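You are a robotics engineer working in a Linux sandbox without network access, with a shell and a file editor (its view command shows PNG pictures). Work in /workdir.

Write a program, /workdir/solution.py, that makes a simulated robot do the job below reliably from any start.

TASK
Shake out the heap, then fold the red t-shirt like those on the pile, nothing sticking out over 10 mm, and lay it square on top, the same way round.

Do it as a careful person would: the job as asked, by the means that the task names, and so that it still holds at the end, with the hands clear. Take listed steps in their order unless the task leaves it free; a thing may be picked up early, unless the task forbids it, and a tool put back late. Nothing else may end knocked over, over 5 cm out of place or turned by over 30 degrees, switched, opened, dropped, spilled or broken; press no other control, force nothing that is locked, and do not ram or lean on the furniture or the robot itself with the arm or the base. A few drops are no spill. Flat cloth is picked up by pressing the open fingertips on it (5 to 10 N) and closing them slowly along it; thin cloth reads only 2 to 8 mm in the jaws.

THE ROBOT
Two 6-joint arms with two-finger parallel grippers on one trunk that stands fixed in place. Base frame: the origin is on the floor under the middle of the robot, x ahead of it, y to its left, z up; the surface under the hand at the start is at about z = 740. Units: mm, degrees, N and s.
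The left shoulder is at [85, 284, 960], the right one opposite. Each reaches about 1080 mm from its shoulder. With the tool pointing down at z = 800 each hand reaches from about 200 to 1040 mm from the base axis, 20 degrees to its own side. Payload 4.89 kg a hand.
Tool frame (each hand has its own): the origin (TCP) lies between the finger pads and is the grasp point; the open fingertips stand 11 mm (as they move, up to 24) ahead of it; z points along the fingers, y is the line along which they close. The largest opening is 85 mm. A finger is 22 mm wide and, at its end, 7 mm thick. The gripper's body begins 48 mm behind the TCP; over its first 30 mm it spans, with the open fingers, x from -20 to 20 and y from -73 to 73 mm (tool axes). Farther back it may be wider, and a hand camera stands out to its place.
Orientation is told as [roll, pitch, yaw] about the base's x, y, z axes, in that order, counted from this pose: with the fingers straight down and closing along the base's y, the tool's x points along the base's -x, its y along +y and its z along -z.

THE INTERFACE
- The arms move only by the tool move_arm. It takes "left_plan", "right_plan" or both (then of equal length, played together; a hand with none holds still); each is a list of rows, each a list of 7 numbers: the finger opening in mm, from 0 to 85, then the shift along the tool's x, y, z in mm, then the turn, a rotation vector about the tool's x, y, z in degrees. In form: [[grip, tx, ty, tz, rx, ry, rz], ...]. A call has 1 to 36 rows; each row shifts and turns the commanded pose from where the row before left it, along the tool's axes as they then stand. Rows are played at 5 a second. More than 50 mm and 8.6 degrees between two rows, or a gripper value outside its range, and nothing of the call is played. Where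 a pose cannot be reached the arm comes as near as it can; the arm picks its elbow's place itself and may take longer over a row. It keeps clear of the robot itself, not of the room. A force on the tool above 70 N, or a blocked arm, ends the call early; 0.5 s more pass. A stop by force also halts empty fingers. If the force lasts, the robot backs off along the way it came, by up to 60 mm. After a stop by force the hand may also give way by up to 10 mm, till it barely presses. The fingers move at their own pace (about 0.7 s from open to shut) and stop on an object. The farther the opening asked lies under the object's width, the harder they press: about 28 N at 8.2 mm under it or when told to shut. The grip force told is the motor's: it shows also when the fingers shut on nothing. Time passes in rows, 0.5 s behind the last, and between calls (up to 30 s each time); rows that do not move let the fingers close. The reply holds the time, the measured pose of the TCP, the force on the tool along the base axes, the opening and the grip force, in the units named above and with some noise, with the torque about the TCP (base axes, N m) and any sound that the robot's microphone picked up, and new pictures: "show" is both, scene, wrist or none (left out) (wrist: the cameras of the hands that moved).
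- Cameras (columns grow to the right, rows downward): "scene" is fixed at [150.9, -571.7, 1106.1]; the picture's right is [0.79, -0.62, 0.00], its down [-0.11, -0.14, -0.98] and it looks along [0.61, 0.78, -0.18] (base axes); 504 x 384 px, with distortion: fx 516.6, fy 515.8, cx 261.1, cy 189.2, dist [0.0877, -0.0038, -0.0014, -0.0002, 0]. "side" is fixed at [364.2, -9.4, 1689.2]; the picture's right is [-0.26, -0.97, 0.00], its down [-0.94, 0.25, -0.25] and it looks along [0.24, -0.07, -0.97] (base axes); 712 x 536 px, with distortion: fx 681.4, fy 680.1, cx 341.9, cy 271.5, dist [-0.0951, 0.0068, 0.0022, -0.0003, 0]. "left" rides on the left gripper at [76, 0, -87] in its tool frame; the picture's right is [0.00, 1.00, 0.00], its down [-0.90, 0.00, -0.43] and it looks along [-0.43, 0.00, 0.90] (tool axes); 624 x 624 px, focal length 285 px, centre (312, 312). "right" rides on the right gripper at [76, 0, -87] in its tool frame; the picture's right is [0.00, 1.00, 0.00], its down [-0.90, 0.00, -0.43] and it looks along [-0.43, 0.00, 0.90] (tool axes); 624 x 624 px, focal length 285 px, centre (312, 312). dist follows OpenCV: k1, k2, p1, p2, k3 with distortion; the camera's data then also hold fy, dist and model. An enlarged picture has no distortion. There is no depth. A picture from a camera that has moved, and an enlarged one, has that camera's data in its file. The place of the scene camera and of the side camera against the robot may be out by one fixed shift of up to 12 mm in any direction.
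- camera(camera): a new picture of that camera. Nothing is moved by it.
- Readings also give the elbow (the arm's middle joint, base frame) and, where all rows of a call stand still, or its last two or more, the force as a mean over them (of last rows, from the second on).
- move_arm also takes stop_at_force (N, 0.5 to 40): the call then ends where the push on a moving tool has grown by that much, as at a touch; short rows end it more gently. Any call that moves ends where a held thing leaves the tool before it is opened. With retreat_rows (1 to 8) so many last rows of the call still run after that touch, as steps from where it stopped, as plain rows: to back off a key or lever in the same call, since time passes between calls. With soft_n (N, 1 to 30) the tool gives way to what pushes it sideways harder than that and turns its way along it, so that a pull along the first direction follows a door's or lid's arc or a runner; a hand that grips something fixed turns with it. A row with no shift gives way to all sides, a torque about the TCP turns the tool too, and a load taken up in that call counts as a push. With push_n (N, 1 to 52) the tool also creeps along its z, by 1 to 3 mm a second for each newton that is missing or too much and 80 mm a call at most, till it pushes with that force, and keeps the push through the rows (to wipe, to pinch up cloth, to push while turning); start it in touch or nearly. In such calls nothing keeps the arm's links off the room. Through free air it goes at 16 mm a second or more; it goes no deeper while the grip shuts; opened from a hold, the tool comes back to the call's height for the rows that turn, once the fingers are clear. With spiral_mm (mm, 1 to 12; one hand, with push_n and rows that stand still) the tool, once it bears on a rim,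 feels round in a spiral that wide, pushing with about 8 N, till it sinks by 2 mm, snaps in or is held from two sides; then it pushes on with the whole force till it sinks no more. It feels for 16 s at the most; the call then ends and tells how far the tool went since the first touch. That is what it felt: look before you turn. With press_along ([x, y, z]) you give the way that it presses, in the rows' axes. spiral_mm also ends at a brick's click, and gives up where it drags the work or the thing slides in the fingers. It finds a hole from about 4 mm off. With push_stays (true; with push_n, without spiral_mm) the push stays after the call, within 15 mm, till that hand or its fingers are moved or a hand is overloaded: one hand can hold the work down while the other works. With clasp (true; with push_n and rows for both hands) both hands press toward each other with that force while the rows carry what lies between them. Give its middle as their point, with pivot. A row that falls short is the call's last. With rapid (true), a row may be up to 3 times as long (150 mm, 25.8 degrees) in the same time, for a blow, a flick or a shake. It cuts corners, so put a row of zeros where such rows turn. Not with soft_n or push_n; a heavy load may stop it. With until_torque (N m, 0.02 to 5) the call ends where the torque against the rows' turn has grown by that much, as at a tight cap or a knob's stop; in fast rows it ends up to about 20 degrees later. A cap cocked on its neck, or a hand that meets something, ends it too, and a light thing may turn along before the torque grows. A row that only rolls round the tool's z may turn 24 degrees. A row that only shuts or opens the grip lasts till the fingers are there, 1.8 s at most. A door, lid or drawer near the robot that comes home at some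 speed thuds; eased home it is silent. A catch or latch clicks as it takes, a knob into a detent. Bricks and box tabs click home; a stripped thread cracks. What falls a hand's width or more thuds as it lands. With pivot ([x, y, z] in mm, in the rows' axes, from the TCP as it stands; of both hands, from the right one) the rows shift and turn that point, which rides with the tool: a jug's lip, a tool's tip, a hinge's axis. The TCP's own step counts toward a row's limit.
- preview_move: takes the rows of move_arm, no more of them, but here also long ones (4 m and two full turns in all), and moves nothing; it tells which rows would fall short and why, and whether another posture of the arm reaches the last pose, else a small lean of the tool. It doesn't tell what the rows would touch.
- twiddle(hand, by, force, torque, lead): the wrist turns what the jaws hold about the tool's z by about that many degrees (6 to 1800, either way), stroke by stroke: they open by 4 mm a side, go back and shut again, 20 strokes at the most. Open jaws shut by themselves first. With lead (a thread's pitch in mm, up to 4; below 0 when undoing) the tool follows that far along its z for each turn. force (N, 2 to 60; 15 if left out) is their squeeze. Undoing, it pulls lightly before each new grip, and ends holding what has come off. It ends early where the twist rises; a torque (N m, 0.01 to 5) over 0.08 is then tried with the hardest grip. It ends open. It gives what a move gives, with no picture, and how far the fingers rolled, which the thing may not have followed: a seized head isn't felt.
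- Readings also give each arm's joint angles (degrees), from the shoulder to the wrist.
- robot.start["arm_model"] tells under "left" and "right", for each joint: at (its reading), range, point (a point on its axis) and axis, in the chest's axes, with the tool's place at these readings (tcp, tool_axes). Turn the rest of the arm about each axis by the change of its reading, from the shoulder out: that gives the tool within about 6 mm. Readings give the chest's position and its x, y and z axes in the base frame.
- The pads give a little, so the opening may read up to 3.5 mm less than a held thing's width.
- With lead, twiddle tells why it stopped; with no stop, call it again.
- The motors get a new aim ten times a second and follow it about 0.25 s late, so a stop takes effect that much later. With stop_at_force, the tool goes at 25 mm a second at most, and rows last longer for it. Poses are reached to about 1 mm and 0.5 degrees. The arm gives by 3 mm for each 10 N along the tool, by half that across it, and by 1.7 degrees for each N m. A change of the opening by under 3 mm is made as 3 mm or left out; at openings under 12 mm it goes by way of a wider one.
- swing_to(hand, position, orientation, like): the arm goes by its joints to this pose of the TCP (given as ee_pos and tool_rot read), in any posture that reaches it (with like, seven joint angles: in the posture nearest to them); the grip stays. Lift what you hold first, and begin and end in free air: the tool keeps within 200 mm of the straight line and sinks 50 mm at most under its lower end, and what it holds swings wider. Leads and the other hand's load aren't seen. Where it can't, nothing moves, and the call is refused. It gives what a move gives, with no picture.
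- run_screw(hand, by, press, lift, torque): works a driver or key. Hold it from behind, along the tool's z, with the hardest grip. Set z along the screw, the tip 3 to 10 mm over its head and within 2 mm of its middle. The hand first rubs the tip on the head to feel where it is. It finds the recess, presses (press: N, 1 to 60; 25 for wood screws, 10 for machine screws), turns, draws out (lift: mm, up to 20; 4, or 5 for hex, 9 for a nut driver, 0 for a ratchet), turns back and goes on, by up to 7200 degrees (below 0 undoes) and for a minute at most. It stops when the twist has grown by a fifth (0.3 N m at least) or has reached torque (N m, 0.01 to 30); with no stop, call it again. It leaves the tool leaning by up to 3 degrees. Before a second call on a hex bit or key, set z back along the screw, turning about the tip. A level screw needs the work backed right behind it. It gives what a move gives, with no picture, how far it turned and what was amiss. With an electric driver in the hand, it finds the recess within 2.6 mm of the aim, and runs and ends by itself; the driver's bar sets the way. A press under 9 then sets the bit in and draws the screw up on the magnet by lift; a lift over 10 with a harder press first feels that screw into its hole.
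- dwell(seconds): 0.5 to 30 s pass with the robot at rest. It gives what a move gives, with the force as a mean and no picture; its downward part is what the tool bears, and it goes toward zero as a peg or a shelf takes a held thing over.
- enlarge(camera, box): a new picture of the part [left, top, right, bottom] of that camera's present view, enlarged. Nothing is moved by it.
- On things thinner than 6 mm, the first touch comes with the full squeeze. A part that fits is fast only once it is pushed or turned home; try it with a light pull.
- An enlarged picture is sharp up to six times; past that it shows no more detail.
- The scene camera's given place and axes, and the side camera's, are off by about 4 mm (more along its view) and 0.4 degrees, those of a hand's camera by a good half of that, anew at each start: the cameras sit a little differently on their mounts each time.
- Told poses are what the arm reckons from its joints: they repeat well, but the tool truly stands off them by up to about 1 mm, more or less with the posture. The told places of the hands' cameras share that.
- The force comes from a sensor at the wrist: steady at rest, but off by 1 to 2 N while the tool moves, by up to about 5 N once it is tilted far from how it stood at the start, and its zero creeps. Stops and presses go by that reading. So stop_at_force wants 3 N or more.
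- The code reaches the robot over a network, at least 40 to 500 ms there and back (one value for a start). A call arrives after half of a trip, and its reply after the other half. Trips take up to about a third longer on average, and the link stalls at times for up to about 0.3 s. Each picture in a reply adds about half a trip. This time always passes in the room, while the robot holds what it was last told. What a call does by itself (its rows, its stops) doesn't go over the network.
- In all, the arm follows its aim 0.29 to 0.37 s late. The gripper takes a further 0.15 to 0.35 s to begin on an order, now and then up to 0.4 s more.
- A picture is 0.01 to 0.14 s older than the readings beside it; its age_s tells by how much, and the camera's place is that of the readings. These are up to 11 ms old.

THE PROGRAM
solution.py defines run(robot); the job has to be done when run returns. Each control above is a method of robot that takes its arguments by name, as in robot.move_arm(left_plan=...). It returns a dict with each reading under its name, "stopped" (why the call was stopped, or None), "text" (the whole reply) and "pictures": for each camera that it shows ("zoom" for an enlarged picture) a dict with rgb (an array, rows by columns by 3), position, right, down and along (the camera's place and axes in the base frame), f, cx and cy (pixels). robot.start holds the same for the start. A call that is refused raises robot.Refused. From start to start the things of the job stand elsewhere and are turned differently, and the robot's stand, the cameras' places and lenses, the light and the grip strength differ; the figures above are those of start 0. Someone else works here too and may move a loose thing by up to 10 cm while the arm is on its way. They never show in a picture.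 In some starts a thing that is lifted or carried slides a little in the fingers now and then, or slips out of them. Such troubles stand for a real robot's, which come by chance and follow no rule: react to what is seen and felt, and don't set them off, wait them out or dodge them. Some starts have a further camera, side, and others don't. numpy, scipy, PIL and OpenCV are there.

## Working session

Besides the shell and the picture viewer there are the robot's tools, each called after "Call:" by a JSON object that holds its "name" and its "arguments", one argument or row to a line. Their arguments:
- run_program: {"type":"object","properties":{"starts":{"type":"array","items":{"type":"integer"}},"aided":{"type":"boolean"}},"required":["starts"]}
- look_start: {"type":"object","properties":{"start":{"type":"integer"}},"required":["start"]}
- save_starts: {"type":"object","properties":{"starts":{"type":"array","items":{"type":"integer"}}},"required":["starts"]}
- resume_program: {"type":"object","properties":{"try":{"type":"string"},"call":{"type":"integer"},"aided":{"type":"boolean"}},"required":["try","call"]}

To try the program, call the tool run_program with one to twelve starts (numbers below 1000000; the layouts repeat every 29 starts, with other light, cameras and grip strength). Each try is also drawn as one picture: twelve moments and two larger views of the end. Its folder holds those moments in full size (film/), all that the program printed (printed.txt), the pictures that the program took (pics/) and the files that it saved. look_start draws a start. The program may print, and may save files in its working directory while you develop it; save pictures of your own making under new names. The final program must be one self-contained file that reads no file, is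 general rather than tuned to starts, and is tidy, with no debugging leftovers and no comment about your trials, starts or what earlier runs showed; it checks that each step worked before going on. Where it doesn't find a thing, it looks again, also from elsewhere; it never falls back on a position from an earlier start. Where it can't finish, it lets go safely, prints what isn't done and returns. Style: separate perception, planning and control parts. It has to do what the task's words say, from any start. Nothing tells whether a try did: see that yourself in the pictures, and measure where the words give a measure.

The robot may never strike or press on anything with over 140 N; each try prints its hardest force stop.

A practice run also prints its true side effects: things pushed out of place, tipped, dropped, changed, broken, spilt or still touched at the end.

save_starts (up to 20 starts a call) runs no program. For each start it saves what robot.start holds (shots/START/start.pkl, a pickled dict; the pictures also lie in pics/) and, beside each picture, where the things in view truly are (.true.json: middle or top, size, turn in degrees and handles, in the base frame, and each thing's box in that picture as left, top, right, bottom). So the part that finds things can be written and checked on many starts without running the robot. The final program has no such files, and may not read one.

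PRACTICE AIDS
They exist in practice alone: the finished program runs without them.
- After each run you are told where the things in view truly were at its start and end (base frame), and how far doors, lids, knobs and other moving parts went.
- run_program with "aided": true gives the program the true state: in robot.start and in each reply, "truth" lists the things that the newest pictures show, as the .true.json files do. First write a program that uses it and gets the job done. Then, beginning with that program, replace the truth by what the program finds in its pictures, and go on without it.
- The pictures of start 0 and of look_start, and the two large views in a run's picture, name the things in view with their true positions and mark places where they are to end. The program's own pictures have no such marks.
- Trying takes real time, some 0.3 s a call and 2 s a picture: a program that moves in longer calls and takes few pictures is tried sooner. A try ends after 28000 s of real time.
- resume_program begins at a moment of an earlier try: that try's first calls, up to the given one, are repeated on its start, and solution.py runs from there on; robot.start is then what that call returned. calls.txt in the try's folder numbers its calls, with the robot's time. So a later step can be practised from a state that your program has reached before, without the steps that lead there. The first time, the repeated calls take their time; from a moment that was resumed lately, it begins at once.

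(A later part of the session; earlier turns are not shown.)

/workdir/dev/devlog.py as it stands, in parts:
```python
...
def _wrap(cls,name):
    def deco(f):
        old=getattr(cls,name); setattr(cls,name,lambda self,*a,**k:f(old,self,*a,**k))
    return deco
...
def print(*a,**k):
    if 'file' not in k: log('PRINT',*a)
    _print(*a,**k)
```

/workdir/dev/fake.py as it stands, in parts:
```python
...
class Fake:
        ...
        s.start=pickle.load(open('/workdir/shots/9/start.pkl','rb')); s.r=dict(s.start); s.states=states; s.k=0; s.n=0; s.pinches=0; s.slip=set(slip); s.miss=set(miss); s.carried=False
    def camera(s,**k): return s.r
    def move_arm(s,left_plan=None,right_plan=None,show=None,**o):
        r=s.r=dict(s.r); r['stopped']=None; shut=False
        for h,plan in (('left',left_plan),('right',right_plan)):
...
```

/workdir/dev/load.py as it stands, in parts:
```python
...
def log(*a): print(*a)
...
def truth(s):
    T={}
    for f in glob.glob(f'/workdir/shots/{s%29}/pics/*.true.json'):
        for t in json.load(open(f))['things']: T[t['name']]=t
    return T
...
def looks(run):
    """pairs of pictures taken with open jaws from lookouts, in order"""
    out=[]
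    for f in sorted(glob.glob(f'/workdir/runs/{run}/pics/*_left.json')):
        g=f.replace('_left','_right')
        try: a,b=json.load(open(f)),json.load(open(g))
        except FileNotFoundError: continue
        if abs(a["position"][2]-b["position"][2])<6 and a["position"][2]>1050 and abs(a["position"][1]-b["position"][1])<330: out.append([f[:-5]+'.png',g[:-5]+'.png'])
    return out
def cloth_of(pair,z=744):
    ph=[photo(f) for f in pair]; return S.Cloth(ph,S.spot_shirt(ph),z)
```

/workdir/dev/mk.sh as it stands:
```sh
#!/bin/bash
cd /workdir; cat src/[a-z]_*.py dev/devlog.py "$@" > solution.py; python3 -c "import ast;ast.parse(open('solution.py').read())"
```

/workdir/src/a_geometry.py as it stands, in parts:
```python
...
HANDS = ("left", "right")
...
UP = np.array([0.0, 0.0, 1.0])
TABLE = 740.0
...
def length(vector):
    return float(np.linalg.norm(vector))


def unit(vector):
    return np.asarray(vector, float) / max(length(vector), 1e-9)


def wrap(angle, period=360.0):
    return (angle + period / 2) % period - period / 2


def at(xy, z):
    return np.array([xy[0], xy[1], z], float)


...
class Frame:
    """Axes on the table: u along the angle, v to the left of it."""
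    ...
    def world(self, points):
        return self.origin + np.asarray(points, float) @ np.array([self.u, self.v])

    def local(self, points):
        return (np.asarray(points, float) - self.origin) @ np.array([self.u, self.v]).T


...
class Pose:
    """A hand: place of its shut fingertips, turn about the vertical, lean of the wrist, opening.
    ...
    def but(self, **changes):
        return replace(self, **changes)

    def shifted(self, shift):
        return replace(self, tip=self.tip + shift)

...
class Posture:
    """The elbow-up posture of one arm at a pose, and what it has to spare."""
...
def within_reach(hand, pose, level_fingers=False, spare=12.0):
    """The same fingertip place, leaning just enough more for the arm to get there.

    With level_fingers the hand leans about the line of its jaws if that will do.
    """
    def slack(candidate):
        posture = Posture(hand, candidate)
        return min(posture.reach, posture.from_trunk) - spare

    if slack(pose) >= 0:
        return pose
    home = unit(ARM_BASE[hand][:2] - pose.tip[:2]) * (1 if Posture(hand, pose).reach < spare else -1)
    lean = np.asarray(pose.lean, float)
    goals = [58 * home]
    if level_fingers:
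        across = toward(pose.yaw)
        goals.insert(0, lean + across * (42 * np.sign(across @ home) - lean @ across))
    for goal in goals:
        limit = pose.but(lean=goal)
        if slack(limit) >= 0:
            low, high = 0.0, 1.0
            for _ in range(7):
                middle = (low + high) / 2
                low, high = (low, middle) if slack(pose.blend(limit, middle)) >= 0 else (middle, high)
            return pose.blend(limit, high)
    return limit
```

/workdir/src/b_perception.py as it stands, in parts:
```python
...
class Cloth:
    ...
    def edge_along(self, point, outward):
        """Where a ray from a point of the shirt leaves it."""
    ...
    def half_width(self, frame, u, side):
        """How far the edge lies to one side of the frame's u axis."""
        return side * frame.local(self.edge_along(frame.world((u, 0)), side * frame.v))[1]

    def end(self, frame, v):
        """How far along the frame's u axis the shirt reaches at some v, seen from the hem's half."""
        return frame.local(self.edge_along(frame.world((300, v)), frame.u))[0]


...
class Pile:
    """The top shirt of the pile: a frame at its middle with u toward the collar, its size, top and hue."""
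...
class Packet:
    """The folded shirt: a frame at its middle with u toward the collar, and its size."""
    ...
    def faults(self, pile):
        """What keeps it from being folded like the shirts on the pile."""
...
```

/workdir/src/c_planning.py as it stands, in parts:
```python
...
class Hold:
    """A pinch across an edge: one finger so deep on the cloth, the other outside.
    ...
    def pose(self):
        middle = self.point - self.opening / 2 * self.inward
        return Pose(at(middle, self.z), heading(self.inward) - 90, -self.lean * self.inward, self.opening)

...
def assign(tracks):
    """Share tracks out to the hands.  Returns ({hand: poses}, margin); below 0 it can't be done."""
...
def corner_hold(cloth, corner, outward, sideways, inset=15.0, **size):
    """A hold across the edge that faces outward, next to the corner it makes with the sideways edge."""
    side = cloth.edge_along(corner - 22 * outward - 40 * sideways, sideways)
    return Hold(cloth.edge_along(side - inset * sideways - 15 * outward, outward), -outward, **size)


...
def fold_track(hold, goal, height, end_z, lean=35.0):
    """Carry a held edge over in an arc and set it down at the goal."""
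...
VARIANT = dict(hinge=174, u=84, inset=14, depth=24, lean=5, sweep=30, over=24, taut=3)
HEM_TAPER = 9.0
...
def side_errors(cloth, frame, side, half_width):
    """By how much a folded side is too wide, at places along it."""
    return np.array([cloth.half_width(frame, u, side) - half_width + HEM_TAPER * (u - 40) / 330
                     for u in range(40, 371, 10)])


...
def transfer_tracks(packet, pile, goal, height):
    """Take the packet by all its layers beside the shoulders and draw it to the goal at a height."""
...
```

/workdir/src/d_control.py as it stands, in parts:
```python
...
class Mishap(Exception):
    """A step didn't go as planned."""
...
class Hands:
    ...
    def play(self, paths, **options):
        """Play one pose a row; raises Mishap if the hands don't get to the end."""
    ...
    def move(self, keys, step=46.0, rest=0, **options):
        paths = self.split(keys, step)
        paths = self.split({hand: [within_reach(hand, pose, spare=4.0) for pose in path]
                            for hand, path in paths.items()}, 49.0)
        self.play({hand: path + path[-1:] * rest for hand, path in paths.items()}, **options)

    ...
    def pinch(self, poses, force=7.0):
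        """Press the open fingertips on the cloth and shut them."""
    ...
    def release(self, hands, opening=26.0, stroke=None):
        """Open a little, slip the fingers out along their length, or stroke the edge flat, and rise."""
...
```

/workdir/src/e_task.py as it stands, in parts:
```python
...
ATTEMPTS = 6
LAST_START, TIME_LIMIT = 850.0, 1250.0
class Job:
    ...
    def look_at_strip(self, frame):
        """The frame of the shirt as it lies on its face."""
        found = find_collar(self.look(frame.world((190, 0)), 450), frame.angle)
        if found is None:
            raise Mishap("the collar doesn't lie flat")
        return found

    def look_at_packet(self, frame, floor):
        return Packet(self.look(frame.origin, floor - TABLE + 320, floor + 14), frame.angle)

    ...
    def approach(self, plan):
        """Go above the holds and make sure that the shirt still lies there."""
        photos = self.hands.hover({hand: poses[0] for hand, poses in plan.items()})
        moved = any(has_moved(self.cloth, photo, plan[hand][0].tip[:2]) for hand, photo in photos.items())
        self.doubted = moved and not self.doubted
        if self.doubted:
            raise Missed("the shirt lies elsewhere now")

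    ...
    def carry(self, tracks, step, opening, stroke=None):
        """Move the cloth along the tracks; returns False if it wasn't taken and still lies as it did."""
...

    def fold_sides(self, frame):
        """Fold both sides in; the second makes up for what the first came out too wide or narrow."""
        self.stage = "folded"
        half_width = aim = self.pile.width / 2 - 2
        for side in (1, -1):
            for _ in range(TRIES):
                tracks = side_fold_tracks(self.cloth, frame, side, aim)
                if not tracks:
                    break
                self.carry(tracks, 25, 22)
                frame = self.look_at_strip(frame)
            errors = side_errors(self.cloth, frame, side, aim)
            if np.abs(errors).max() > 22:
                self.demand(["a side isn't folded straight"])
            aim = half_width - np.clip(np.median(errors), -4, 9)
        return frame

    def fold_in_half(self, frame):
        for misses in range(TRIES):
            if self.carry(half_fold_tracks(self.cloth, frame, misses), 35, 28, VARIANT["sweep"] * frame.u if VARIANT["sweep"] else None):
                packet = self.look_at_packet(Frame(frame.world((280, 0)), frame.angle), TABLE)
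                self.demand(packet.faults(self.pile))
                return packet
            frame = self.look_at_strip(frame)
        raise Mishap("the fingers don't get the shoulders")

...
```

View /workdir/dev/a.png

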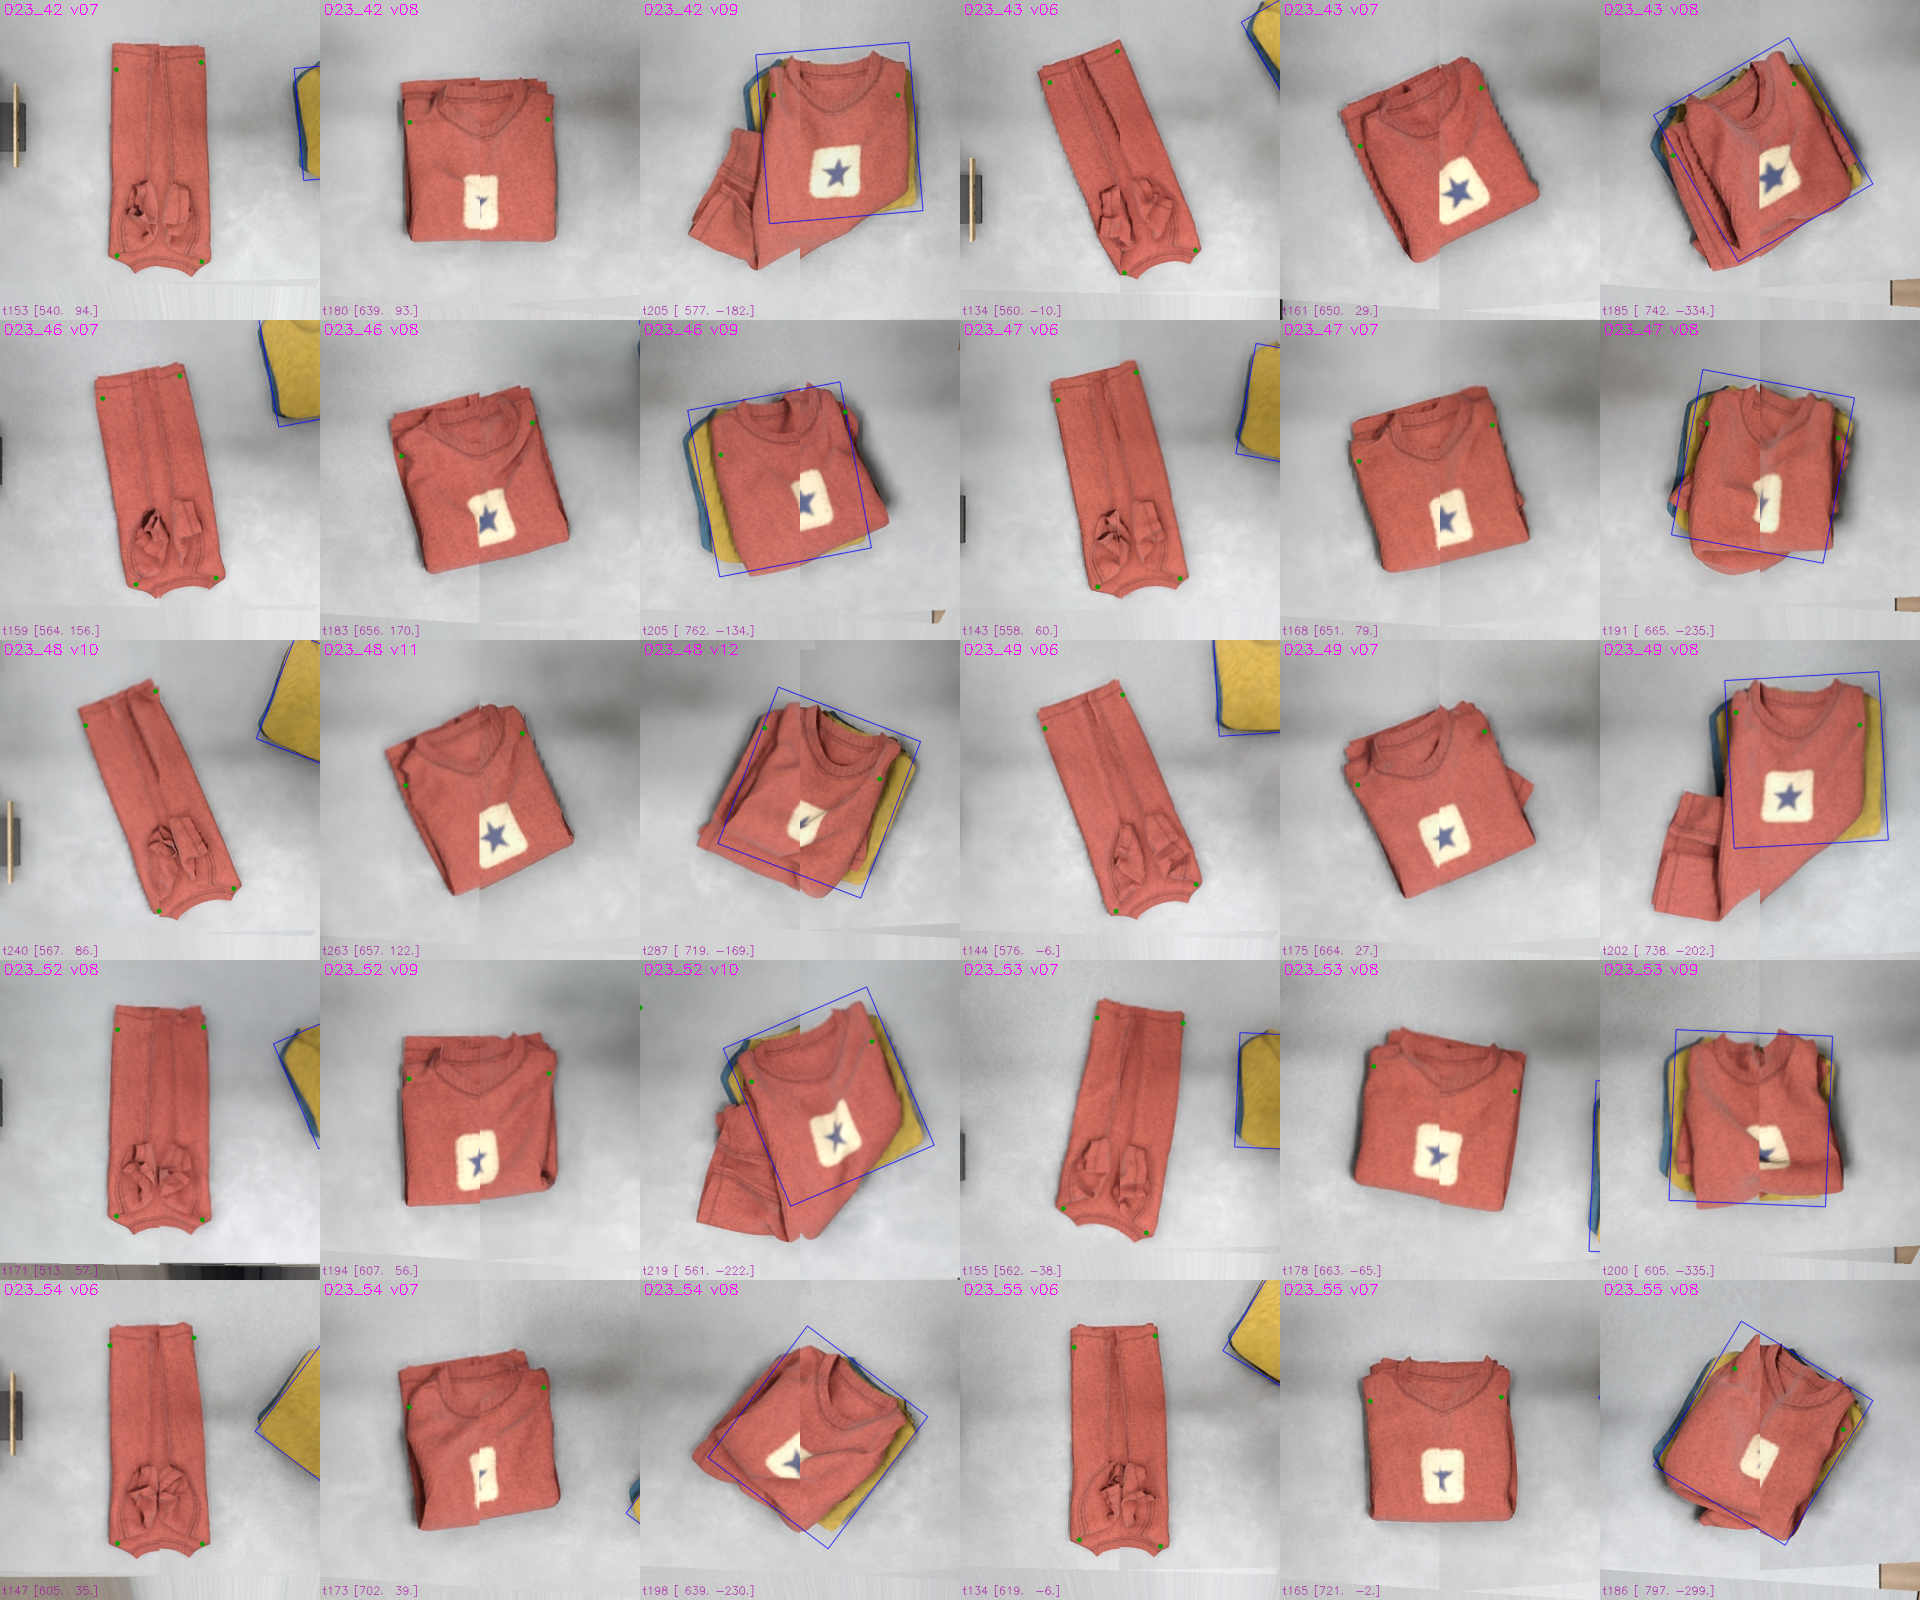

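```bash
cd /workdir; for d in 023_start{42,43,46,47,48,49,52,53,54,55}; do echo $d; awk '/^PACKET/{n++} n==1' runs/$d/log.txt | grep -A2 "push_n" | head -3 | cut -c1-200; done; for d in 017_start21 018_start9 017_start9 017_start0 014_start0 015_start9 016_start22; do echo $d; grep -A2 push_n runs/$d/log.txt | tail -3 | cut -c1-200; done; diff <(sed -n '/^def transfer/,$p' dev/src_021/c_planning.py) <(sed -n '/^def transfer/,$p' src/c_planning.py)
```

```text
023_start42
  move 4 push_n t 187.7 real 16 l [681, 169, 746] 1 [-1, 16] e9 w46.0 [0.9, 1.1, 1.5] r [684, 19, 745] 1 [0, -16] e10 w46.0 [-0.6, -1.9, 0.6]
  move 10 push_n t 190.6 real 31 l [681, 169, 745] 1 [-1, 16] e0 w46.0 [0.5, 2.6, 6.1] r [684, 19, 745] 1 [0, -16] e1 w46.5 [-0.1, -4.5, 6.5]
  move 1 t 192.4 real 27 l [682, 166, 747] 1 [-1, 17] e3 w3.9 [0.9, -3.0, 8.6] r [684, 22, 745] 1 [0, -16] e3 w3.7 [-0.6, 1.0, 5.6]
023_start43
  move 4 push_n t 169.2 real 21 l [665, 118, 748] 26 [-7, 14] e6 w46.4 [0.1, 0.4, 0.7] r [730, -14, 745] 25 [7, -15] e10 w46.4 [-1.2, -1.7, 2.5]
  move 10 push_n t 172.1 real 36 l [666, 117, 746] 26 [-7, 14] e3 w46.8 [0.7, 1.5, 6.9] r [730, -14, 745] 25 [7, -15] e0 w46.4 [0.2, -1.7, 6.5]
  move 1 t 173.9 real 58 l [667, 116, 745] 26 [-7, 15] e2 w3.6 [0.7, -2.0, 5.9] r [729, -11, 746] 25 [7, -15] e3 w4.0 [-2.9, 3.9, 8.9]
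023_start46
  move 4 push_n t 190.0 real 20 l [683, 256, 745] 14 [-4, 15] e10 w46.4 [-0.1, 1.1, 1.6] r [720, 114, 746] 14 [4, -16] e9 w46.0 [-0.4, -0.5, 4.7]
  move 10 push_n t 192.8 real 41 l [683, 256, 745] 15 [-4, 15] e0 w46.8 [-2.8, 1.6, 6.7] r [720, 114, 746] 14 [4, -15] e0 w46.4 [0.2, -1.7, 6.4]
  move 1 t 194.6 real 37 l [683, 252, 746] 14 [-4, 16] e3 w4.0 [-0.4, -5.4, 7.2] r [719, 117, 747] 14 [4, -16] e3 w6.8 [-1.1, 3.5, 9.6]
023_start47
  move 4 push_n t 176.1 real 22 l [672, 166, 745] 15 [-4, 16] e8 w46.5 [-1.5, -0.5, 1.5] r [712, 22, 745] 15 [4, -16] e9 w46.8 [-0.2, -0.7, 5.2]
  move 10 push_n t 179.1 real 41 l [672, 166, 745] 15 [-4, 15] e0 w46.8 [-3.5, 0.6, 7.0] r [712, 22, 745] 15 [4, -15] e0 w46.8 [-1.6, -2.2, 6.7]
  move 1 t 181.2 real 32 l [673, 165, 744] 15 [-4, 15] e2 w3.6 [-0.8, -3.2, 4.1] r [712, 24, 747] 15 [4, -16] e3 w6.0 [-1.5, 3.9, 8.9]
023_start48
  move 4 push_n t 270.5 real 10 l [673, 204, 745] 24 [-7, 14] e10 w46.4 [-0.5, -0.1, 3.3] r [730, 77, 745] 24 [6, -15] e8 w46.8 [-0.6, -1.9, 5.6]
  move 10 push_n t 273.2 real 20 l [673, 204, 745] 24 [-6, 14] e0 w46.8 [-1.2, 1.1, 7.0] r [730, 77, 745] 24 [6, -15] e0 w46.8 [-0.3, -2.5, 5.9]
  move 1 t 274.9 real 19 l [675, 201, 746] 24 [-7, 15] e4 w6.4 [1.2, -5.1, 8.2] r [729, 80, 746] 24 [6, -15] e3 w4.8 [-1.6, 4.0, 7.5]
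023_start49
  move 4 push_n t 183.2 real 24 l [681, 117, 745] 23 [-6, 14] e10 w46.4 [-1.8, 0.4, 3.0] r [740, -22, 750] 23 [6, -15] e5 w46.4 [-0.3, -0.2, 1.9]
  move 10 push_n t 186.1 real 40 l [681, 117, 745] 23 [-6, 14] e0 w46.7 [-3.7, 1.8, 6.5] r [740, -22, 745] 23 [6, -14] e4 w46.4 [-0.6, -2.1, 6.4]
  move 1 t 187.9 real 27 l [683, 115, 746] 23 [-7, 15] e3 w4.1 [1.3, -2.2, 6.6] r [739, -18, 746] 23 [6, -15] e4 w3.2 [-2.4, 3.8, 9.7]
023_start52
  move 4 push_n t 201.6 real 13 l [653, 132, 746] 2 [-1, 16] e9 w46.4 [-0.7, -0.3, 2.9] r [659, -20, 745] 2 [0, -16] e9 w46.4 [-0.5, 0.4, 1.4]
  move 10 push_n t 204.4 real 23 l [653, 132, 745] 2 [-1, 16] e1 w47.2 [-1.9, 1.3, 6.4] r [659, -19, 745] 2 [0, -16] e1 w46.7 [-0.7, -2.1, 6.4]
  move 1 t 206.2 real 24 l [653, 129, 746] 2 [-1, 16] e3 w4.5 [-0.8, -4.4, 7.9] r [659, -16, 746] 2 [0, -17] e3 w4.5 [-0.4, 5.6, 9.0]
023_start53
  move 4 push_n t 185.2 real 18 l [722, 6, 745] -10 [3, 16] e9 w46.4 [1.3, 1.2, 2.9] r [696, -147, 746] -10 [-3, -16] e9 w46.8 [-0.2, -2.3, 6.3]
  move 10 push_n t 188.0 real 36 l [722, 7, 745] -10 [3, 15] e1 w46.8 [0.0, 2.0, 6.6] r [696, -147, 746] -10 [-3, -16] e0 w46.8 [0.1, -2.5, 5.9]
  move 1 t 189.7 real 31 l [721, 4, 744] -10 [3, 16] e3 w3.6 [0.2, -2.3, 5.3] r [696, -144, 748] -10 [-3, -16] e3 w4.8 [0.1, 4.3, 9.9]
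023_start54
  move 4 push_n t 182.3 real 22 l [739, 115, 745] 8 [-3, 16] e9 w46.3 [-0.8, 0.1, 3.2] r [759, -29, 745] 8 [2, -16] e10 w46.3 [-1.5, 0.5, 4.1]
  move 10 push_n t 185.2 real 38 l [739, 115, 745] 8 [-3, 15] e0 w46.8 [-0.3, 1.7, 6.2] r [760, -29, 745] 8 [2, -15] e1 w46.8 [-1.7, -1.2, 7.4]
  move 1 t 187.2 real 33 l [740, 113, 745] 8 [-3, 16] e2 w5.2 [0.1, -3.4, 7.0] r [759, -28, 744] 8 [2, -16] e2 w3.6 [0.1, 2.3, 5.0]
023_start55
  move 4 push_n t 172.2 real 16 l [765, 74, 745] 2 [0, 16] e10 w46.9 [-3.0, 2.5, 5.8] r [770, -69, 746] 2 [0, -16] e10 w46.9 [-2.6, -2.4, 6.0]
  move 1 t 174.2 real 29 l [765, 70, 745] 2 [0, 16] e4 w4.0 [-1.0, -6.2, 6.0] r [770, -65, 747] 2 [0, -16] e4 w4.8 [-0.7, 3.9, 9.0]
  move 24 t 179.9 real 87 l [879, -279, 792] -31 [-33, 36] e4 w3.5 [-2.9, 0.3, 4.5] r [823, -375, 794] -31 [-18, -29] e3 w4.0 [-1.2, 0.2, -0.3]
017_start21
  move 10 push_n t 401.5 real 36  l [687, 130, 745] -9 [3, 16] e4 w46.0 [0.6, 0.9, 5.6] r [660, -33, 745] -9 [-3, -15] e4 w46.4 [-1.6, -1.9, 6.6]
  move 1 t 403.4 real 38  l [687, 127, 747] -9 [2, 17] e3 w4.9 [-0.2, -5.8, 9.3] r [660, -31, 746] -10 [-3, -16] e3 w3.4 [2.3, 3.7, 7.8]
  move 25 t 409.5 real 112  l [655, -170, 792] -11 [7, 34] e7 w4.9 [0.2, 0.4, 3.1] r [629, -303, 796] -11 [-7, -34] e3 w3.4 [0.6, 0.4, 0.1]
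018_start9
  move 4 push_n t 175.9 real 9  l [718, 266, 746] 1 [-1, 15] e8 w46.4 [-0.5, 2.5, 7.8] r [721, 86, 745] 1 [0, -16] e10 w46.8 [-0.7, -2.3, 4.7]
  move 1 t 178.1 real 17  l [717, 264, 746] 1 [0, 16] e2 w4.0 [-0.2, -3.2, 6.9] r [720, 89, 747] 1 [0, -16] e3 w4.3 [0.1, 2.8, 7.1]
  move 27 t 184.6 real 79  l [641, -47, 794] 17 [-10, 33] e6 w3.6 [-1.1, 0.0, -0.9] r [683, -189, 796] 17 [10, -33] e4 w4.3 [0.0, 0.6, -0.7]
017_start9
  move 4 push_n t 147.2 real 12  r [445, 64, 743] 0 [0, 0] e2 w32.4 [0.4, 0.6, 6.3] l [718, 69, 745] 0 [0, 0] e1 w32.4 [-0.5, 0.0, 5.5]
  move 1 t 148.8 real 17  r [445, 64, 744] 0 [0, 0] e1 w1.6 [-0.5, 1.1, 8.9] l [718, 68, 745] 0 [0, 0] e1 w0.0 [-0.6, -0.1, 7.6]
  move 5 t 152.0 real 30  r [445, 64, 820] 0 [0, 0] e3 w25.6 [-0.5, 0.4, -0.6] l [717, 69, 821] 0 [0, 0] e4 w25.9 [-0.6, 0.2, 0.1]
017_start0
  move 4 push_n t 156.8 real 13  l [444, -77, 742] 1 [0, 0] e3 w32.3 [-0.6, 1.3, 6.8] r [688, -18, 742] 1 [0, 0] e3 w32.1 [-1.6, -0.6, 7.2]
  move 1 t 158.4 real 17  l [444, -77, 742] 1 [0, 0] e1 w2.0 [-0.2, 1.8, 7.4] r [688, -18, 743] 1 [0, 0] e1 w2.4 [-0.9, 0.7, 8.6]
  move 12 t 161.7 real 29  l [440, 62, 755] 1 [0, 35] e3 w2.0 [-0.2, 0.2, 0.4] r [687, 22, 754] 1 [0, 35] e4 w2.4 [-0.5, 0.7, 0.8]
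014_start0
  move 4 push_n t 49.8 real 16  ('l', [790, 66, 742], -92, [0, 0], 'e3', 30.4, [-0.8, 0.6, 7.4]) ('r', [395, 50, 742], 47, [0, 0], 'e3', 30.0, [0.1, 0.0, 7.2])
  move 1 t 51.5 real 21  ('l', [790, 66, 742], -92, [0, 0], 'e1', 2.4, [-2.1, -0.1, 9.2]) ('r', [396, 50, 742], 47, [0, 0], 'e2', 2.0, [1.5, -1.5, 8.8])
  move 20 t 56.4 real 61  ('l', [530, 304, 1050], 0, [0, 0], 'e5', 2.4, [0.5, -0.5, 0.1]) ('r', [531, -80, 1051], 180, [1, 0], 'e4', 1.5, [-0.1, 0.0, -0.4])
015_start9
016_start22
  move 4 push_n t 72.5 real 18  ('l', [677, 202, 741], 73, [0, 0], 'e3', 31.8, [-1.2, 0.6, 7.7]) ('r', [605, -45, 741], 73, [0, 0], 'e4', 32.9, [-1.2, -1.2, 6.9])
  move 1 t 74.1 real 21  ('l', [677, 202, 742], 73, [0, 0], 'e1', 2.4, [-1.6, 0.5, 8.7]) ('r', [605, -45, 742], 73, [0, 0], 'e1', 2.4, [0.1, 0.4, 8.9])
  move 11 t 77.0 real 35  ('l', [679, 232, 1147], 60, [0, 0], 'e4', 2.4, [-0.1, -0.4, -0.5]) ('r', [549, 8, 1147], 60, [0, 0], 'e4', 2.4, [0.3, -0.1, -0.8])
1,7c1,7
< def transfer_tracks(cloth, frame, size, pile):
<     """Take the packet by all its layers beside the shoulders and draw it onto the pile."""
<     level = size[0] / 2 - 48
<     turn = wrap(pile.frame.angle - frame.angle)
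<     drop = level + size[0] / 2
<     holds = [Hold(edge_along(cloth, frame.world((level, 0)), side * frame.v), -side * frame.v, 30, 46, cloth.z - 6)
<              for side in (1, -1)]
---
> def transfer_tracks(packet, pile, goal, height):
>     """Take the packet by all its layers beside the shoulders and draw it to the goal at a height."""
>     frame, level = packet.frame, packet.length / 2 - 48
>     turn = wrap(goal.angle - frame.angle)
>     drop = level + packet.length / 2
>     clear = pile.top + drop + 30
>     lean, floor = (11, pile.top) if length(frame.origin - pile.frame.origin) < 170 else (16, TABLE)
9,12c9,13
<     for hold, side in zip(holds, (1, -1)):
<         pinch = hold.pose(16)
<         v = frame.local(hold.point)[1] + 3 * side
<         out = side * pile.frame.v
---
>     for side in (1, -1):
>         edge = packet.cloth.edge_along(frame.world((level, 0)), side * frame.v)
>         hold = Hold(edge, -side * frame.v, 30, 46, lean, floor + 8)
>         pinch = hold.pose()
>         v = frame.local(hold.point)[1] + VARIANT["taut"] * side
14,15c15,16
<         def over_pile(u, z, lean):
<             return Pose(at(pile.frame.world((u, v)), pile.top + z), pinch.yaw + turn, lean * out)
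---
>         def over_goal(u, z, lean):
>             return Pose(at(goal.world((u, v)), z), pinch.yaw + turn, lean * side * goal.v)
18,23c19,24
<                        Pose(at(frame.world((level - 15, v)), TABLE + 80), pinch.yaw, 22 * side * frame.v),
<                        Pose(at(frame.world((level - 70, v)), pile.top + drop + 30), pinch.yaw, 25 * side * frame.v),
<                        over_pile(-size[0] / 2 - 15, drop + 30, 25),
<                        over_pile(-size[0] / 2 + 10, drop - 15, 25),
<                        over_pile(level - 45, 62, 30),
<                        over_pile(level, 18, 35)])
---
>                        Pose(at(frame.world((level - 15, v)), floor + 80), pinch.yaw, 22 * side * frame.v),
>                        Pose(at(frame.world((level - 70, v)), clear), pinch.yaw, 25 * side * frame.v),
>                        over_goal(-packet.length / 2 - 8, clear, 25),
>                        over_goal(-packet.length / 2 + 17, height + drop - 15, 25),
>                        over_goal(level - 38, height + 62, 30),
>                        over_goal(level + 7, height + 18, 35)])
```

```bash
cd /workdir; python3 - <<'E'
s=open('/workdir/src/a_geometry.py').read()
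s=s.replace("goals = [58 * home]","goals = [58 * home, 80 * home]")
open('/workdir/src/a_geometry.py','w').write(s)
s=open('/workdir/src/e_task.py').read()
s=s.replace("half_width = aim = self.pile.width / 2 - 2\n","half_width = self.pile.width / 2 - 1\n        aim = half_width - 5\n")
s=s.replace("errors = side_errors(self.cloth, frame, side, aim)","errors = side_errors(self.cloth, frame, side, half_width)")
open('/workdir/src/e_task.py','w').write(s)
E
cat > dev/layouts.py <<'E'
E
python3 - <<'E'
import sys; sys.path.insert(0,'dev')
from load import *
P={}
for s in range(29):
    y=[t for n,t in truth(s).items() if 'yellow t-shirt' in n][0]; P[s]=(round(y['centre'][0]),round(y['centre'][1]),round(S.wrap(y['yaw']+90)))
open('dev/layouts.py','w').write('PILES=%r\ndef layout(pile): return min(PILES,key=lambda k:length(pile.frame.origin-PILES[k][:2])+abs(pile.frame.angle-PILES[k][2]))\n'%P); print(P)
E
cat > dev/e13.py <<'E'
LAST_START=0; TIME_LIMIT=200; ATTEMPTS=1
MODE=dict()
def hem_fold_tracks(cloth,frame,hem_at):
    hem=np.mean([cloth.end(frame,v) for v in (-50,0,50)])
    middle=(cloth.half_width(frame,60,1)-cloth.half_width(frame,60,-1))/2
    holds=[corner_hold(cloth,frame.world((hem,side*cloth.half_width(frame,hem-25,side))),frame.u,side*frame.v,16,depth=22,opening=32) for side in (1,-1)]
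    held=frame.local([h.point for h in holds]); shift=middle-held[:,1].mean()
    return [fold_track(h,frame.world((hem+hem_at-u,v+shift))+h.drag,115,TABLE+26) for h,(u,v) in zip(holds,held)]
def crease_tracks(packet,pile,extra=35,depth=24,inset=22,lean=8):
    f,L=packet.frame,packet.length   # u toward the crease
    turn=wrap(pile.frame.angle-f.angle); drop=L-depth+8; top=pile.top; tracks=[]
    for side in (1,-1):
        v=side*(packet.width/2-inset)
        hold=Hold(packet.cloth.edge_along(f.world((0,v)),f.u),-f.u,depth,depth+14,lean,TABLE+6); p=hold.pose()
        def here(u,z): return Pose(at(f.world((u,v)),z),p.yaw)
        def there(u,z,lean=0): return Pose(at(pile.frame.world((u,v)),top+z),p.yaw+turn,-lean*pile.frame.u)
        tracks.append([p,here(L/2-25,TABLE+75),here(0,TABLE+drop-25),here(-L/2+30,top+drop+15),
                       there(L/2+extra,drop+15),there(L/2+extra-25,drop-5),there(L/2-55,drop-50),there(-L/2+depth+35,62,15),there(-L/2+10,22,30)])
    return tracks
def open_end_tracks(packet,pile,depth=34,inset=20):
    f,L=packet.frame,packet.length
    turn=wrap(pile.frame.angle-f.angle); drop=L-depth; top=pile.top; tracks=[]
    for side in (1,-1):
        v=side*(packet.width/2-inset)
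        hold=Hold(packet.cloth.edge_along(f.world((0,v)),-f.u),f.u,depth,depth+12,8,TABLE+6); p=hold.pose()
        def here(u,z): return Pose(at(f.world((u,v)),z),p.yaw)
        def there(u,z,lean=0): return Pose(at(pile.frame.world((u,v)),top+z),p.yaw+turn,lean*pile.frame.u)
        tracks.append([p,here(-L/2+35,TABLE+75),here(0,TABLE+drop-25),here(L/2-50,top+drop+25),
                       there(-L/2-25,drop+25),there(-L/2+10,drop-15),there(L/2-depth-35,62,15),there(L/2-depth+15,22,30)])
    return tracks
def filmed(s,plan,step,opening,cuts,creep=None):
    H=s.hands; s.approach(plan); first={h:p[0] for h,p in plan.items()}
    if creep:
        def touching(pose):
            axes=pose.axes(); return pose.shifted(UP*(11*abs(axes[2,0])+pose.grip/2*abs(axes[2,1])))
        H.move({h:[touching(p).shifted(18*UP),touching(p).shifted(-4*UP)] for h,p in first.items()})
        H.play({h:[H.pose(h)]*8 for h in first},push_n=7)
        paths={}
        for h in first:
            p=H.pose(h); inward=-unit(first[h].lean); n=6; g=p.grip; slope=np.sin(np.radians(length(first[h].lean)))/2
            grips=list(np.linspace(g,12,n+1)[1:])+[0,0,0,0]; lag=[g]+grips[:-1]
            paths[h]=[p.but(grip=a).shifted(at(inward*(g-b)/2,-(g-b)*slope*0.6-1)) for a,b in zip(grips,lag)]
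        H.play(paths)
    else: H.pinch(first)
    def snap():
        c=np.mean([H.pose(h).tip for h in HANDS],axis=0); c[2]=(c[2]+max(TABLE,c[2]-200))/2; P=H.robot.start['pictures']['scene']
        d=c-P['position']; z=d@P['along']; x=P['cx']+P['f']*(d@P['right'])/z; y=P['cy']+P['f']*(d@P['down'])/z; r=P['f']*170/z
        try: H.robot.enlarge(camera='scene',box=[int(max(0,x-r)),int(max(0,y-r)),int(min(P['rgb'].shape[1],x+r)),int(min(P['rgb'].shape[0],y+r))])
        except Exception as e: log('nozoom',e)
    a=1
    for b in cuts:
        H.move({h:p[a:b] for h,p in plan.items()},step); a=b; snap()
    H.release(plan,opening); return snap
@_wrap(Job,'fold_sides')
def _(old,s,frame):
    global HEM_TAPER
    k=layout(s.pile); MODE.update({13:dict(v=1,hem=5),14:dict(v=1,hem=5),17:dict(v=1,hem=15),18:dict(v=1,hem=15),20:dict(v=1,hem=5),7:dict(v=1,hem=15),
        23:dict(v=3),25:dict(v=3),2:dict(v=3),26:dict(v=4,hem=0),11:dict(v=4,hem=0),12:dict(v=4,hem=0)}.get(k,dict(v=1,hem=5))); log('VARIANT',k,MODE)
    if MODE['v']==3: HEM_TAPER=4
    VARIANT.update(sweep=0,over=31)
    return old(s,frame)
@_wrap(Job,'fold_in_half')
def _(old,s,frame):
    if MODE['v']==3: return old(s,frame)
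    for _ in range(3):
        if s.carry(hem_fold_tracks(s.cloth,frame,MODE['hem']),35,28):
            p=s.look_at_packet(Frame(frame.world((100,0)),frame.angle),TABLE); return p
        frame=s.look_at_strip(frame)
    raise Mishap('no hem')
@_wrap(Job,'stack')
def _(old,s,packet):
    if MODE['v']==1: tracks,cuts=crease_tracks(packet,s.pile),(4,9)
    elif MODE['v']==4: tracks,cuts=open_end_tracks(packet,s.pile),(4,8)
    else:
        tracks,cuts=transfer_tracks(packet,s.pile,s.pile.frame,s.pile.top),(3,7)
    plan,m=assign(tracks); log('MARGIN',m,{h:[np.round(p.lean).tolist() for p in v] for h,v in plan.items()})
    if MODE['v']==3:
        for h,v in plan.items():
            out=unit(v[0].lean); v[1:]=[p.shifted(at(-6*(out if k<2 else Frame(np.zeros(2),s.pile.frame.angle-packet.frame.angle).world(out)),0)) for k,p in enumerate(v[1:])]
    snap=filmed(s,plan,35,34,cuts,MODE['v']==3)
    p=s.look_at_packet(s.pile.frame,s.pile.top)
    return p.faults(s.pile)
E
bash dev/mk.sh dev/layouts.py dev/e13.py; cat > dev/t19.py <<'E'
import sys,time,copy; sys.path.insert(0,'dev')
from load import *
exec(open('dev/layouts.py').read(),S.__dict__); S._wrap=lambda *a:(lambda f:f); exec(open('dev/e13.py').read(),S.__dict__)
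np.set_printoptions(precision=0,suppress=True)
P=S.Packet(cloth_of(looks('018_start9')[-2],754),0); c=P.cloth
for s,(x,y,a) in S.PILES.items():
    pile=S.Pile(S.Frame(np.array([x,y],float),a),189,172,781,50)
    Q=copy.copy(P); Q.cloth=copy.copy(c); d=np.array([470,y+300])-P.frame.origin
    Q.cloth.grid=copy.copy(c.grid); Q.cloth.grid.low=c.grid.low+d; Q.frame=S.Frame(P.frame.origin+d,P.frame.angle)
    out=[]
    for tr in (S.crease_tracks(Q,pile),S.open_end_tracks(Q,pile)):
        plan,m=S.assign(tr); out+=['margin %.0f'%m,[int(S.length(p.lean)) for p in plan['left']], int(min(S.Posture('left',p).reach for p in plan['left']))]
    print(s,(x,y,a),*out)
E
python3 dev/t19.py
```

```text
{0: (618, -203, 17), 1: (814, -159, 25), 2: (793, -260, -27), 3: (738, -488, -36), 4: (566, -255, -35), 5: (817, -389, 12), 6: (699, -337, -12), 7: (769, -291, 31), 8: (660, -244, -4), 9: (617, -132, 17), 10: (714, -298, 2), 11: (650, -308, 11), 12: (602, -345, 29), 13: (610, -224, 5), 14: (754, -336, 29), 15: (789, -280, -34), 16: (709, -271, -1), 17: (765, -111, 10), 18: (684, -238, -11), 19: (729, -192, -21), 20: (783, -251, 3), 21: (597, -225, -12), 22: (542, -186, 18), 23: (589, -250, 23), 24: (607, -323, -3), 25: (644, -246, -37), 26: (805, -303, -31), 27: (727, -259, -5), 28: (757, -364, -1)}
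0 (618, -203, 17) margin 60 [8, 0, 0, 0, 0, 0, 0, 15, 30] 40 margin 66 [8, 0, 0, 0, 0, 0, 15, 30] 29
1 (814, -159, 25) margin 58 [8, 0, 0, 0, 17, 13, 3, 15, 30] 13 margin 62 [8, 0, 0, 0, 0, 0, 11, 18] 12
2 (793, -260, -27) margin -46 [8, 0, 0, 0, 80, 53, 29, 14, 29] -4 margin 77 [8, 0, 0, 0, 0, 3, 23, 38] 13
3 (738, -488, -36) margin -1362 [8, 0, 0, 0, 80, 80, 80, 45, 30] -136 margin -1057 [8, 0, 0, 0, 25, 31, 79, 80] -105
4 (566, -255, -35) margin 73 [8, 0, 0, 0, 17, 10, 0, 14, 29] 13 margin 77 [8, 0, 0, 0, 0, 0, 10, 4] 12
5 (817, -389, 12) margin -133 [8, 0, 0, 0, 80, 80, 42, 28, 30] -13 margin 77 [8, 0, 0, 0, 22, 23, 37, 53] 12
6 (699, -337, -12) margin 73 [8, 0, 0, 0, 42, 35, 19, 15, 30] 12 margin 77 [8, 0, 0, 0, 0, 0, 14, 24] 12
7 (769, -291, 31) margin 25 [8, 0, 0, 0, 21, 18, 10, 14, 30] 12 margin 53 [8, 0, 0, 0, 6, 5, 13, 22] 13
8 (660, -244, -4) margin 73 [8, 0, 0, 0, 16, 10, 0, 15, 30] 13 margin 77 [8, 0, 0, 0, 0, 0, 11, 12] 12
9 (617, -132, 17) margin 69 [8, 0, 0, 0, 0, 0, 0, 15, 30] 80 margin 73 [8, 0, 0, 0, 0, 0, 15, 30] 66
10 (714, -298, 2) margin 69 [8, 0, 0, 0, 29, 24, 11, 15, 30] 12 margin 73 [8, 0, 0, 0, 0, 0, 10, 17] 12
11 (650, -308, 11) margin 54 [8, 0, 0, 0, 14, 10, 0, 15, 30] 12 margin 61 [8, 0, 0, 0, 0, 0, 12, 18] 12
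12 (602, -345, 29) margin -2 [8, 0, 0, 0, 4, 1, 0, 15, 30] 12 margin 16 [8, 0, 0, 0, 0, 0, 15, 29] 12
13 (610, -224, 5) margin 70 [8, 0, 0, 0, 1, 0, 0, 15, 30] 13 margin 75 [8, 0, 0, 0, 0, 0, 15, 24] 12
14 (754, -336, 29) margin 29 [8, 0, 0, 0, 25, 22, 15, 15, 29] 12 margin 64 [8, 0, 0, 0, 11, 9, 15, 23] 13
15 (789, -280, -34) margin -256 [8, 0, 0, 0, 80, 80, 34, 15, 30] -25 margin 77 [8, 0, 0, 0, 2, 6, 28, 47] 12
16 (709, -271, -1) margin 72 [8, 0, 0, 0, 26, 20, 7, 14, 29] 12 margin 76 [8, 0, 0, 0, 0, 0, 8, 14] 13
17 (765, -111, 10) margin 73 [8, 0, 0, 0, 12, 7, 0, 15, 30] 13 margin 77 [8, 0, 0, 0, 0, 0, 14, 15] 12
18 (684, -238, -11) margin 73 [8, 0, 0, 0, 22, 16, 2, 15, 30] 12 margin 77 [8, 0, 0, 0, 0, 0, 6, 10] 13
19 (729, -192, -21) margin 73 [8, 0, 0, 0, 29, 22, 7, 15, 30] 12 margin 77 [8, 0, 0, 0, 0, 0, 3, 11] 12
20 (783, -251, 3) margin 71 [8, 0, 0, 0, 35, 29, 15, 14, 29] 12 margin 75 [8, 0, 0, 0, 0, 0, 12, 20] 12
21 (597, -225, -12) margin 73 [8, 0, 0, 0, 8, 2, 0, 15, 30] 12 margin 77 [8, 0, 0, 0, 0, 0, 15, 15] 12
22 (542, -186, 18) margin 60 [8, 0, 0, 0, 0, 0, 0, 14, 29] 109 margin 67 [8, 0, 0, 0, 0, 0, 14, 29] 106
23 (589, -250, 23) margin 38 [8, 0, 0, 0, 0, 0, 0, 15, 30] 48 margin 49 [8, 0, 0, 0, 0, 0, 15, 30] 52
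24 (607, -323, -3) margin 68 [8, 0, 0, 0, 18, 13, 1, 14, 29] 12 margin 73 [8, 0, 0, 0, 0, 0, 10, 14] 13
25 (644, -246, -37) margin 73 [8, 0, 0, 0, 28, 21, 5, 15, 30] 12 margin 77 [8, 0, 0, 0, 0, 0, 1, 9] 13
26 (805, -303, -31) margin -479 [8, 0, 0, 0, 80, 80, 42, 18, 30] -47 margin -192 [8, 0, 0, 0, 6, 11, 35, 80] -19
27 (727, -259, -5) margin 73 [8, 0, 0, 0, 30, 24, 10, 15, 30] 12 margin 77 [8, 0, 0, 0, 0, 0, 8, 15] 12
28 (757, -364, -1) margin 67 [8, 0, 0, 0, 57, 47, 29, 17, 29] 12 margin 77 [8, 0, 0, 0, 7, 9, 25, 35] 12
```

```bash
cd /workdir; python3 - <<'E'
s=open('dev/e13.py').read()
s=s.replace("20:dict(v=1,hem=5),7:dict(v=1,hem=15)","20:dict(v=5,hem=5),7:dict(v=5,hem=15)").replace("26:dict(v=4,hem=0)","1:dict(v=4,hem=0)")
s=s.replace("def crease_tracks(packet,pile,extra=35,depth=24,inset=22,lean=8):","def crease_tracks(packet,pile,extra=35,depth=24,inset=22,lean=8,sides=(1,-1)):")
s=s.replace("""    for side in (1,-1):
        v=side*(packet.width/2-inset)
        hold=Hold(packet.cloth.edge_along(f.world((0,v)),f.u)""","""    for side in sides:
        v=side*(packet.width/2-inset)
        hold=Hold(packet.cloth.edge_along(f.world((0,v)),f.u)""")
s=s.replace("    elif MODE['v']==4:","    elif MODE['v']==5: tracks,cuts=crease_tracks(packet,s.pile,sides=(0,)),(4,9)\n    elif MODE['v']==4:")
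s=s.replace("for h in HANDS],axis=0); c[2]","for h in plan],axis=0); c[2]")
open('dev/e13.py','w').write(s)
s=open('dev/fake.py').read()
s=s.replace("    def camera(s,**k): return s.r\n","    def camera(s,**k): return s.r\n    def enlarge(s,**k): print(k); return s.r\n")
open('dev/fake.py','w').write(s)
E
for v in 1 3 4 5; do echo "PILES={13:(0,0,0),1:(0,0,0),23:(0,0,0),20:(0,0,0)}
def layout(p): return {1:13,3:23,4:1,5:20}[$v]" > /tmp/l.py; bash dev/mk.sh /tmp/l.py dev/e13.py; python3 dev/fake.py plain; grep MARGIN /tmp/fake/log.txt | cut -c1-60; done; bash dev/mk.sh dev/layouts.py dev/e13.py
```

```text
{'camera': 'scene', 'box': [184, 111, 441, 367]}
{'camera': 'scene', 'box': [0, 276, 308, 384]}
Not done: the hem sticks out beyond the shoulders.
plain t 171.60000000000002 state 7 cpu 15
MARGIN 68.55311395847457 {'left': [[8.0, 0.0], [0.0, 0.0], [
{'camera': 'scene', 'box': [215, 126, 476, 384]}
{'camera': 'scene', 'box': [76, 286, 477, 384]}
Not done: the hem sticks out beyond the shoulders.
plain t 166.8 state 7 cpu 15
MARGIN 118.08414385882872 {'left': [[-0.0, 16.0], [-0.0, 22.
{'camera': 'scene', 'box': [263, 123, 504, 384]}
{'camera': 'scene', 'box': [100, 286, 504, 384]}
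Not done: the hem sticks out beyond the shoulders.
plain t 169.4 state 7 cpu 16
MARGIN 72.99582822933161 {'left': [[-8.0, -0.0], [0.0, 0.0],
{'camera': 'scene', 'box': [184, 111, 441, 367]}
{'camera': 'scene', 'box': [0, 276, 308, 384]}
Not done: the hem sticks out beyond the shoulders.
plain t 168.00000000000003 state 7 cpu 15
MARGIN 212.84834183240832 {'left': [[8.0, 0.0], [0.0, 0.0], 
```

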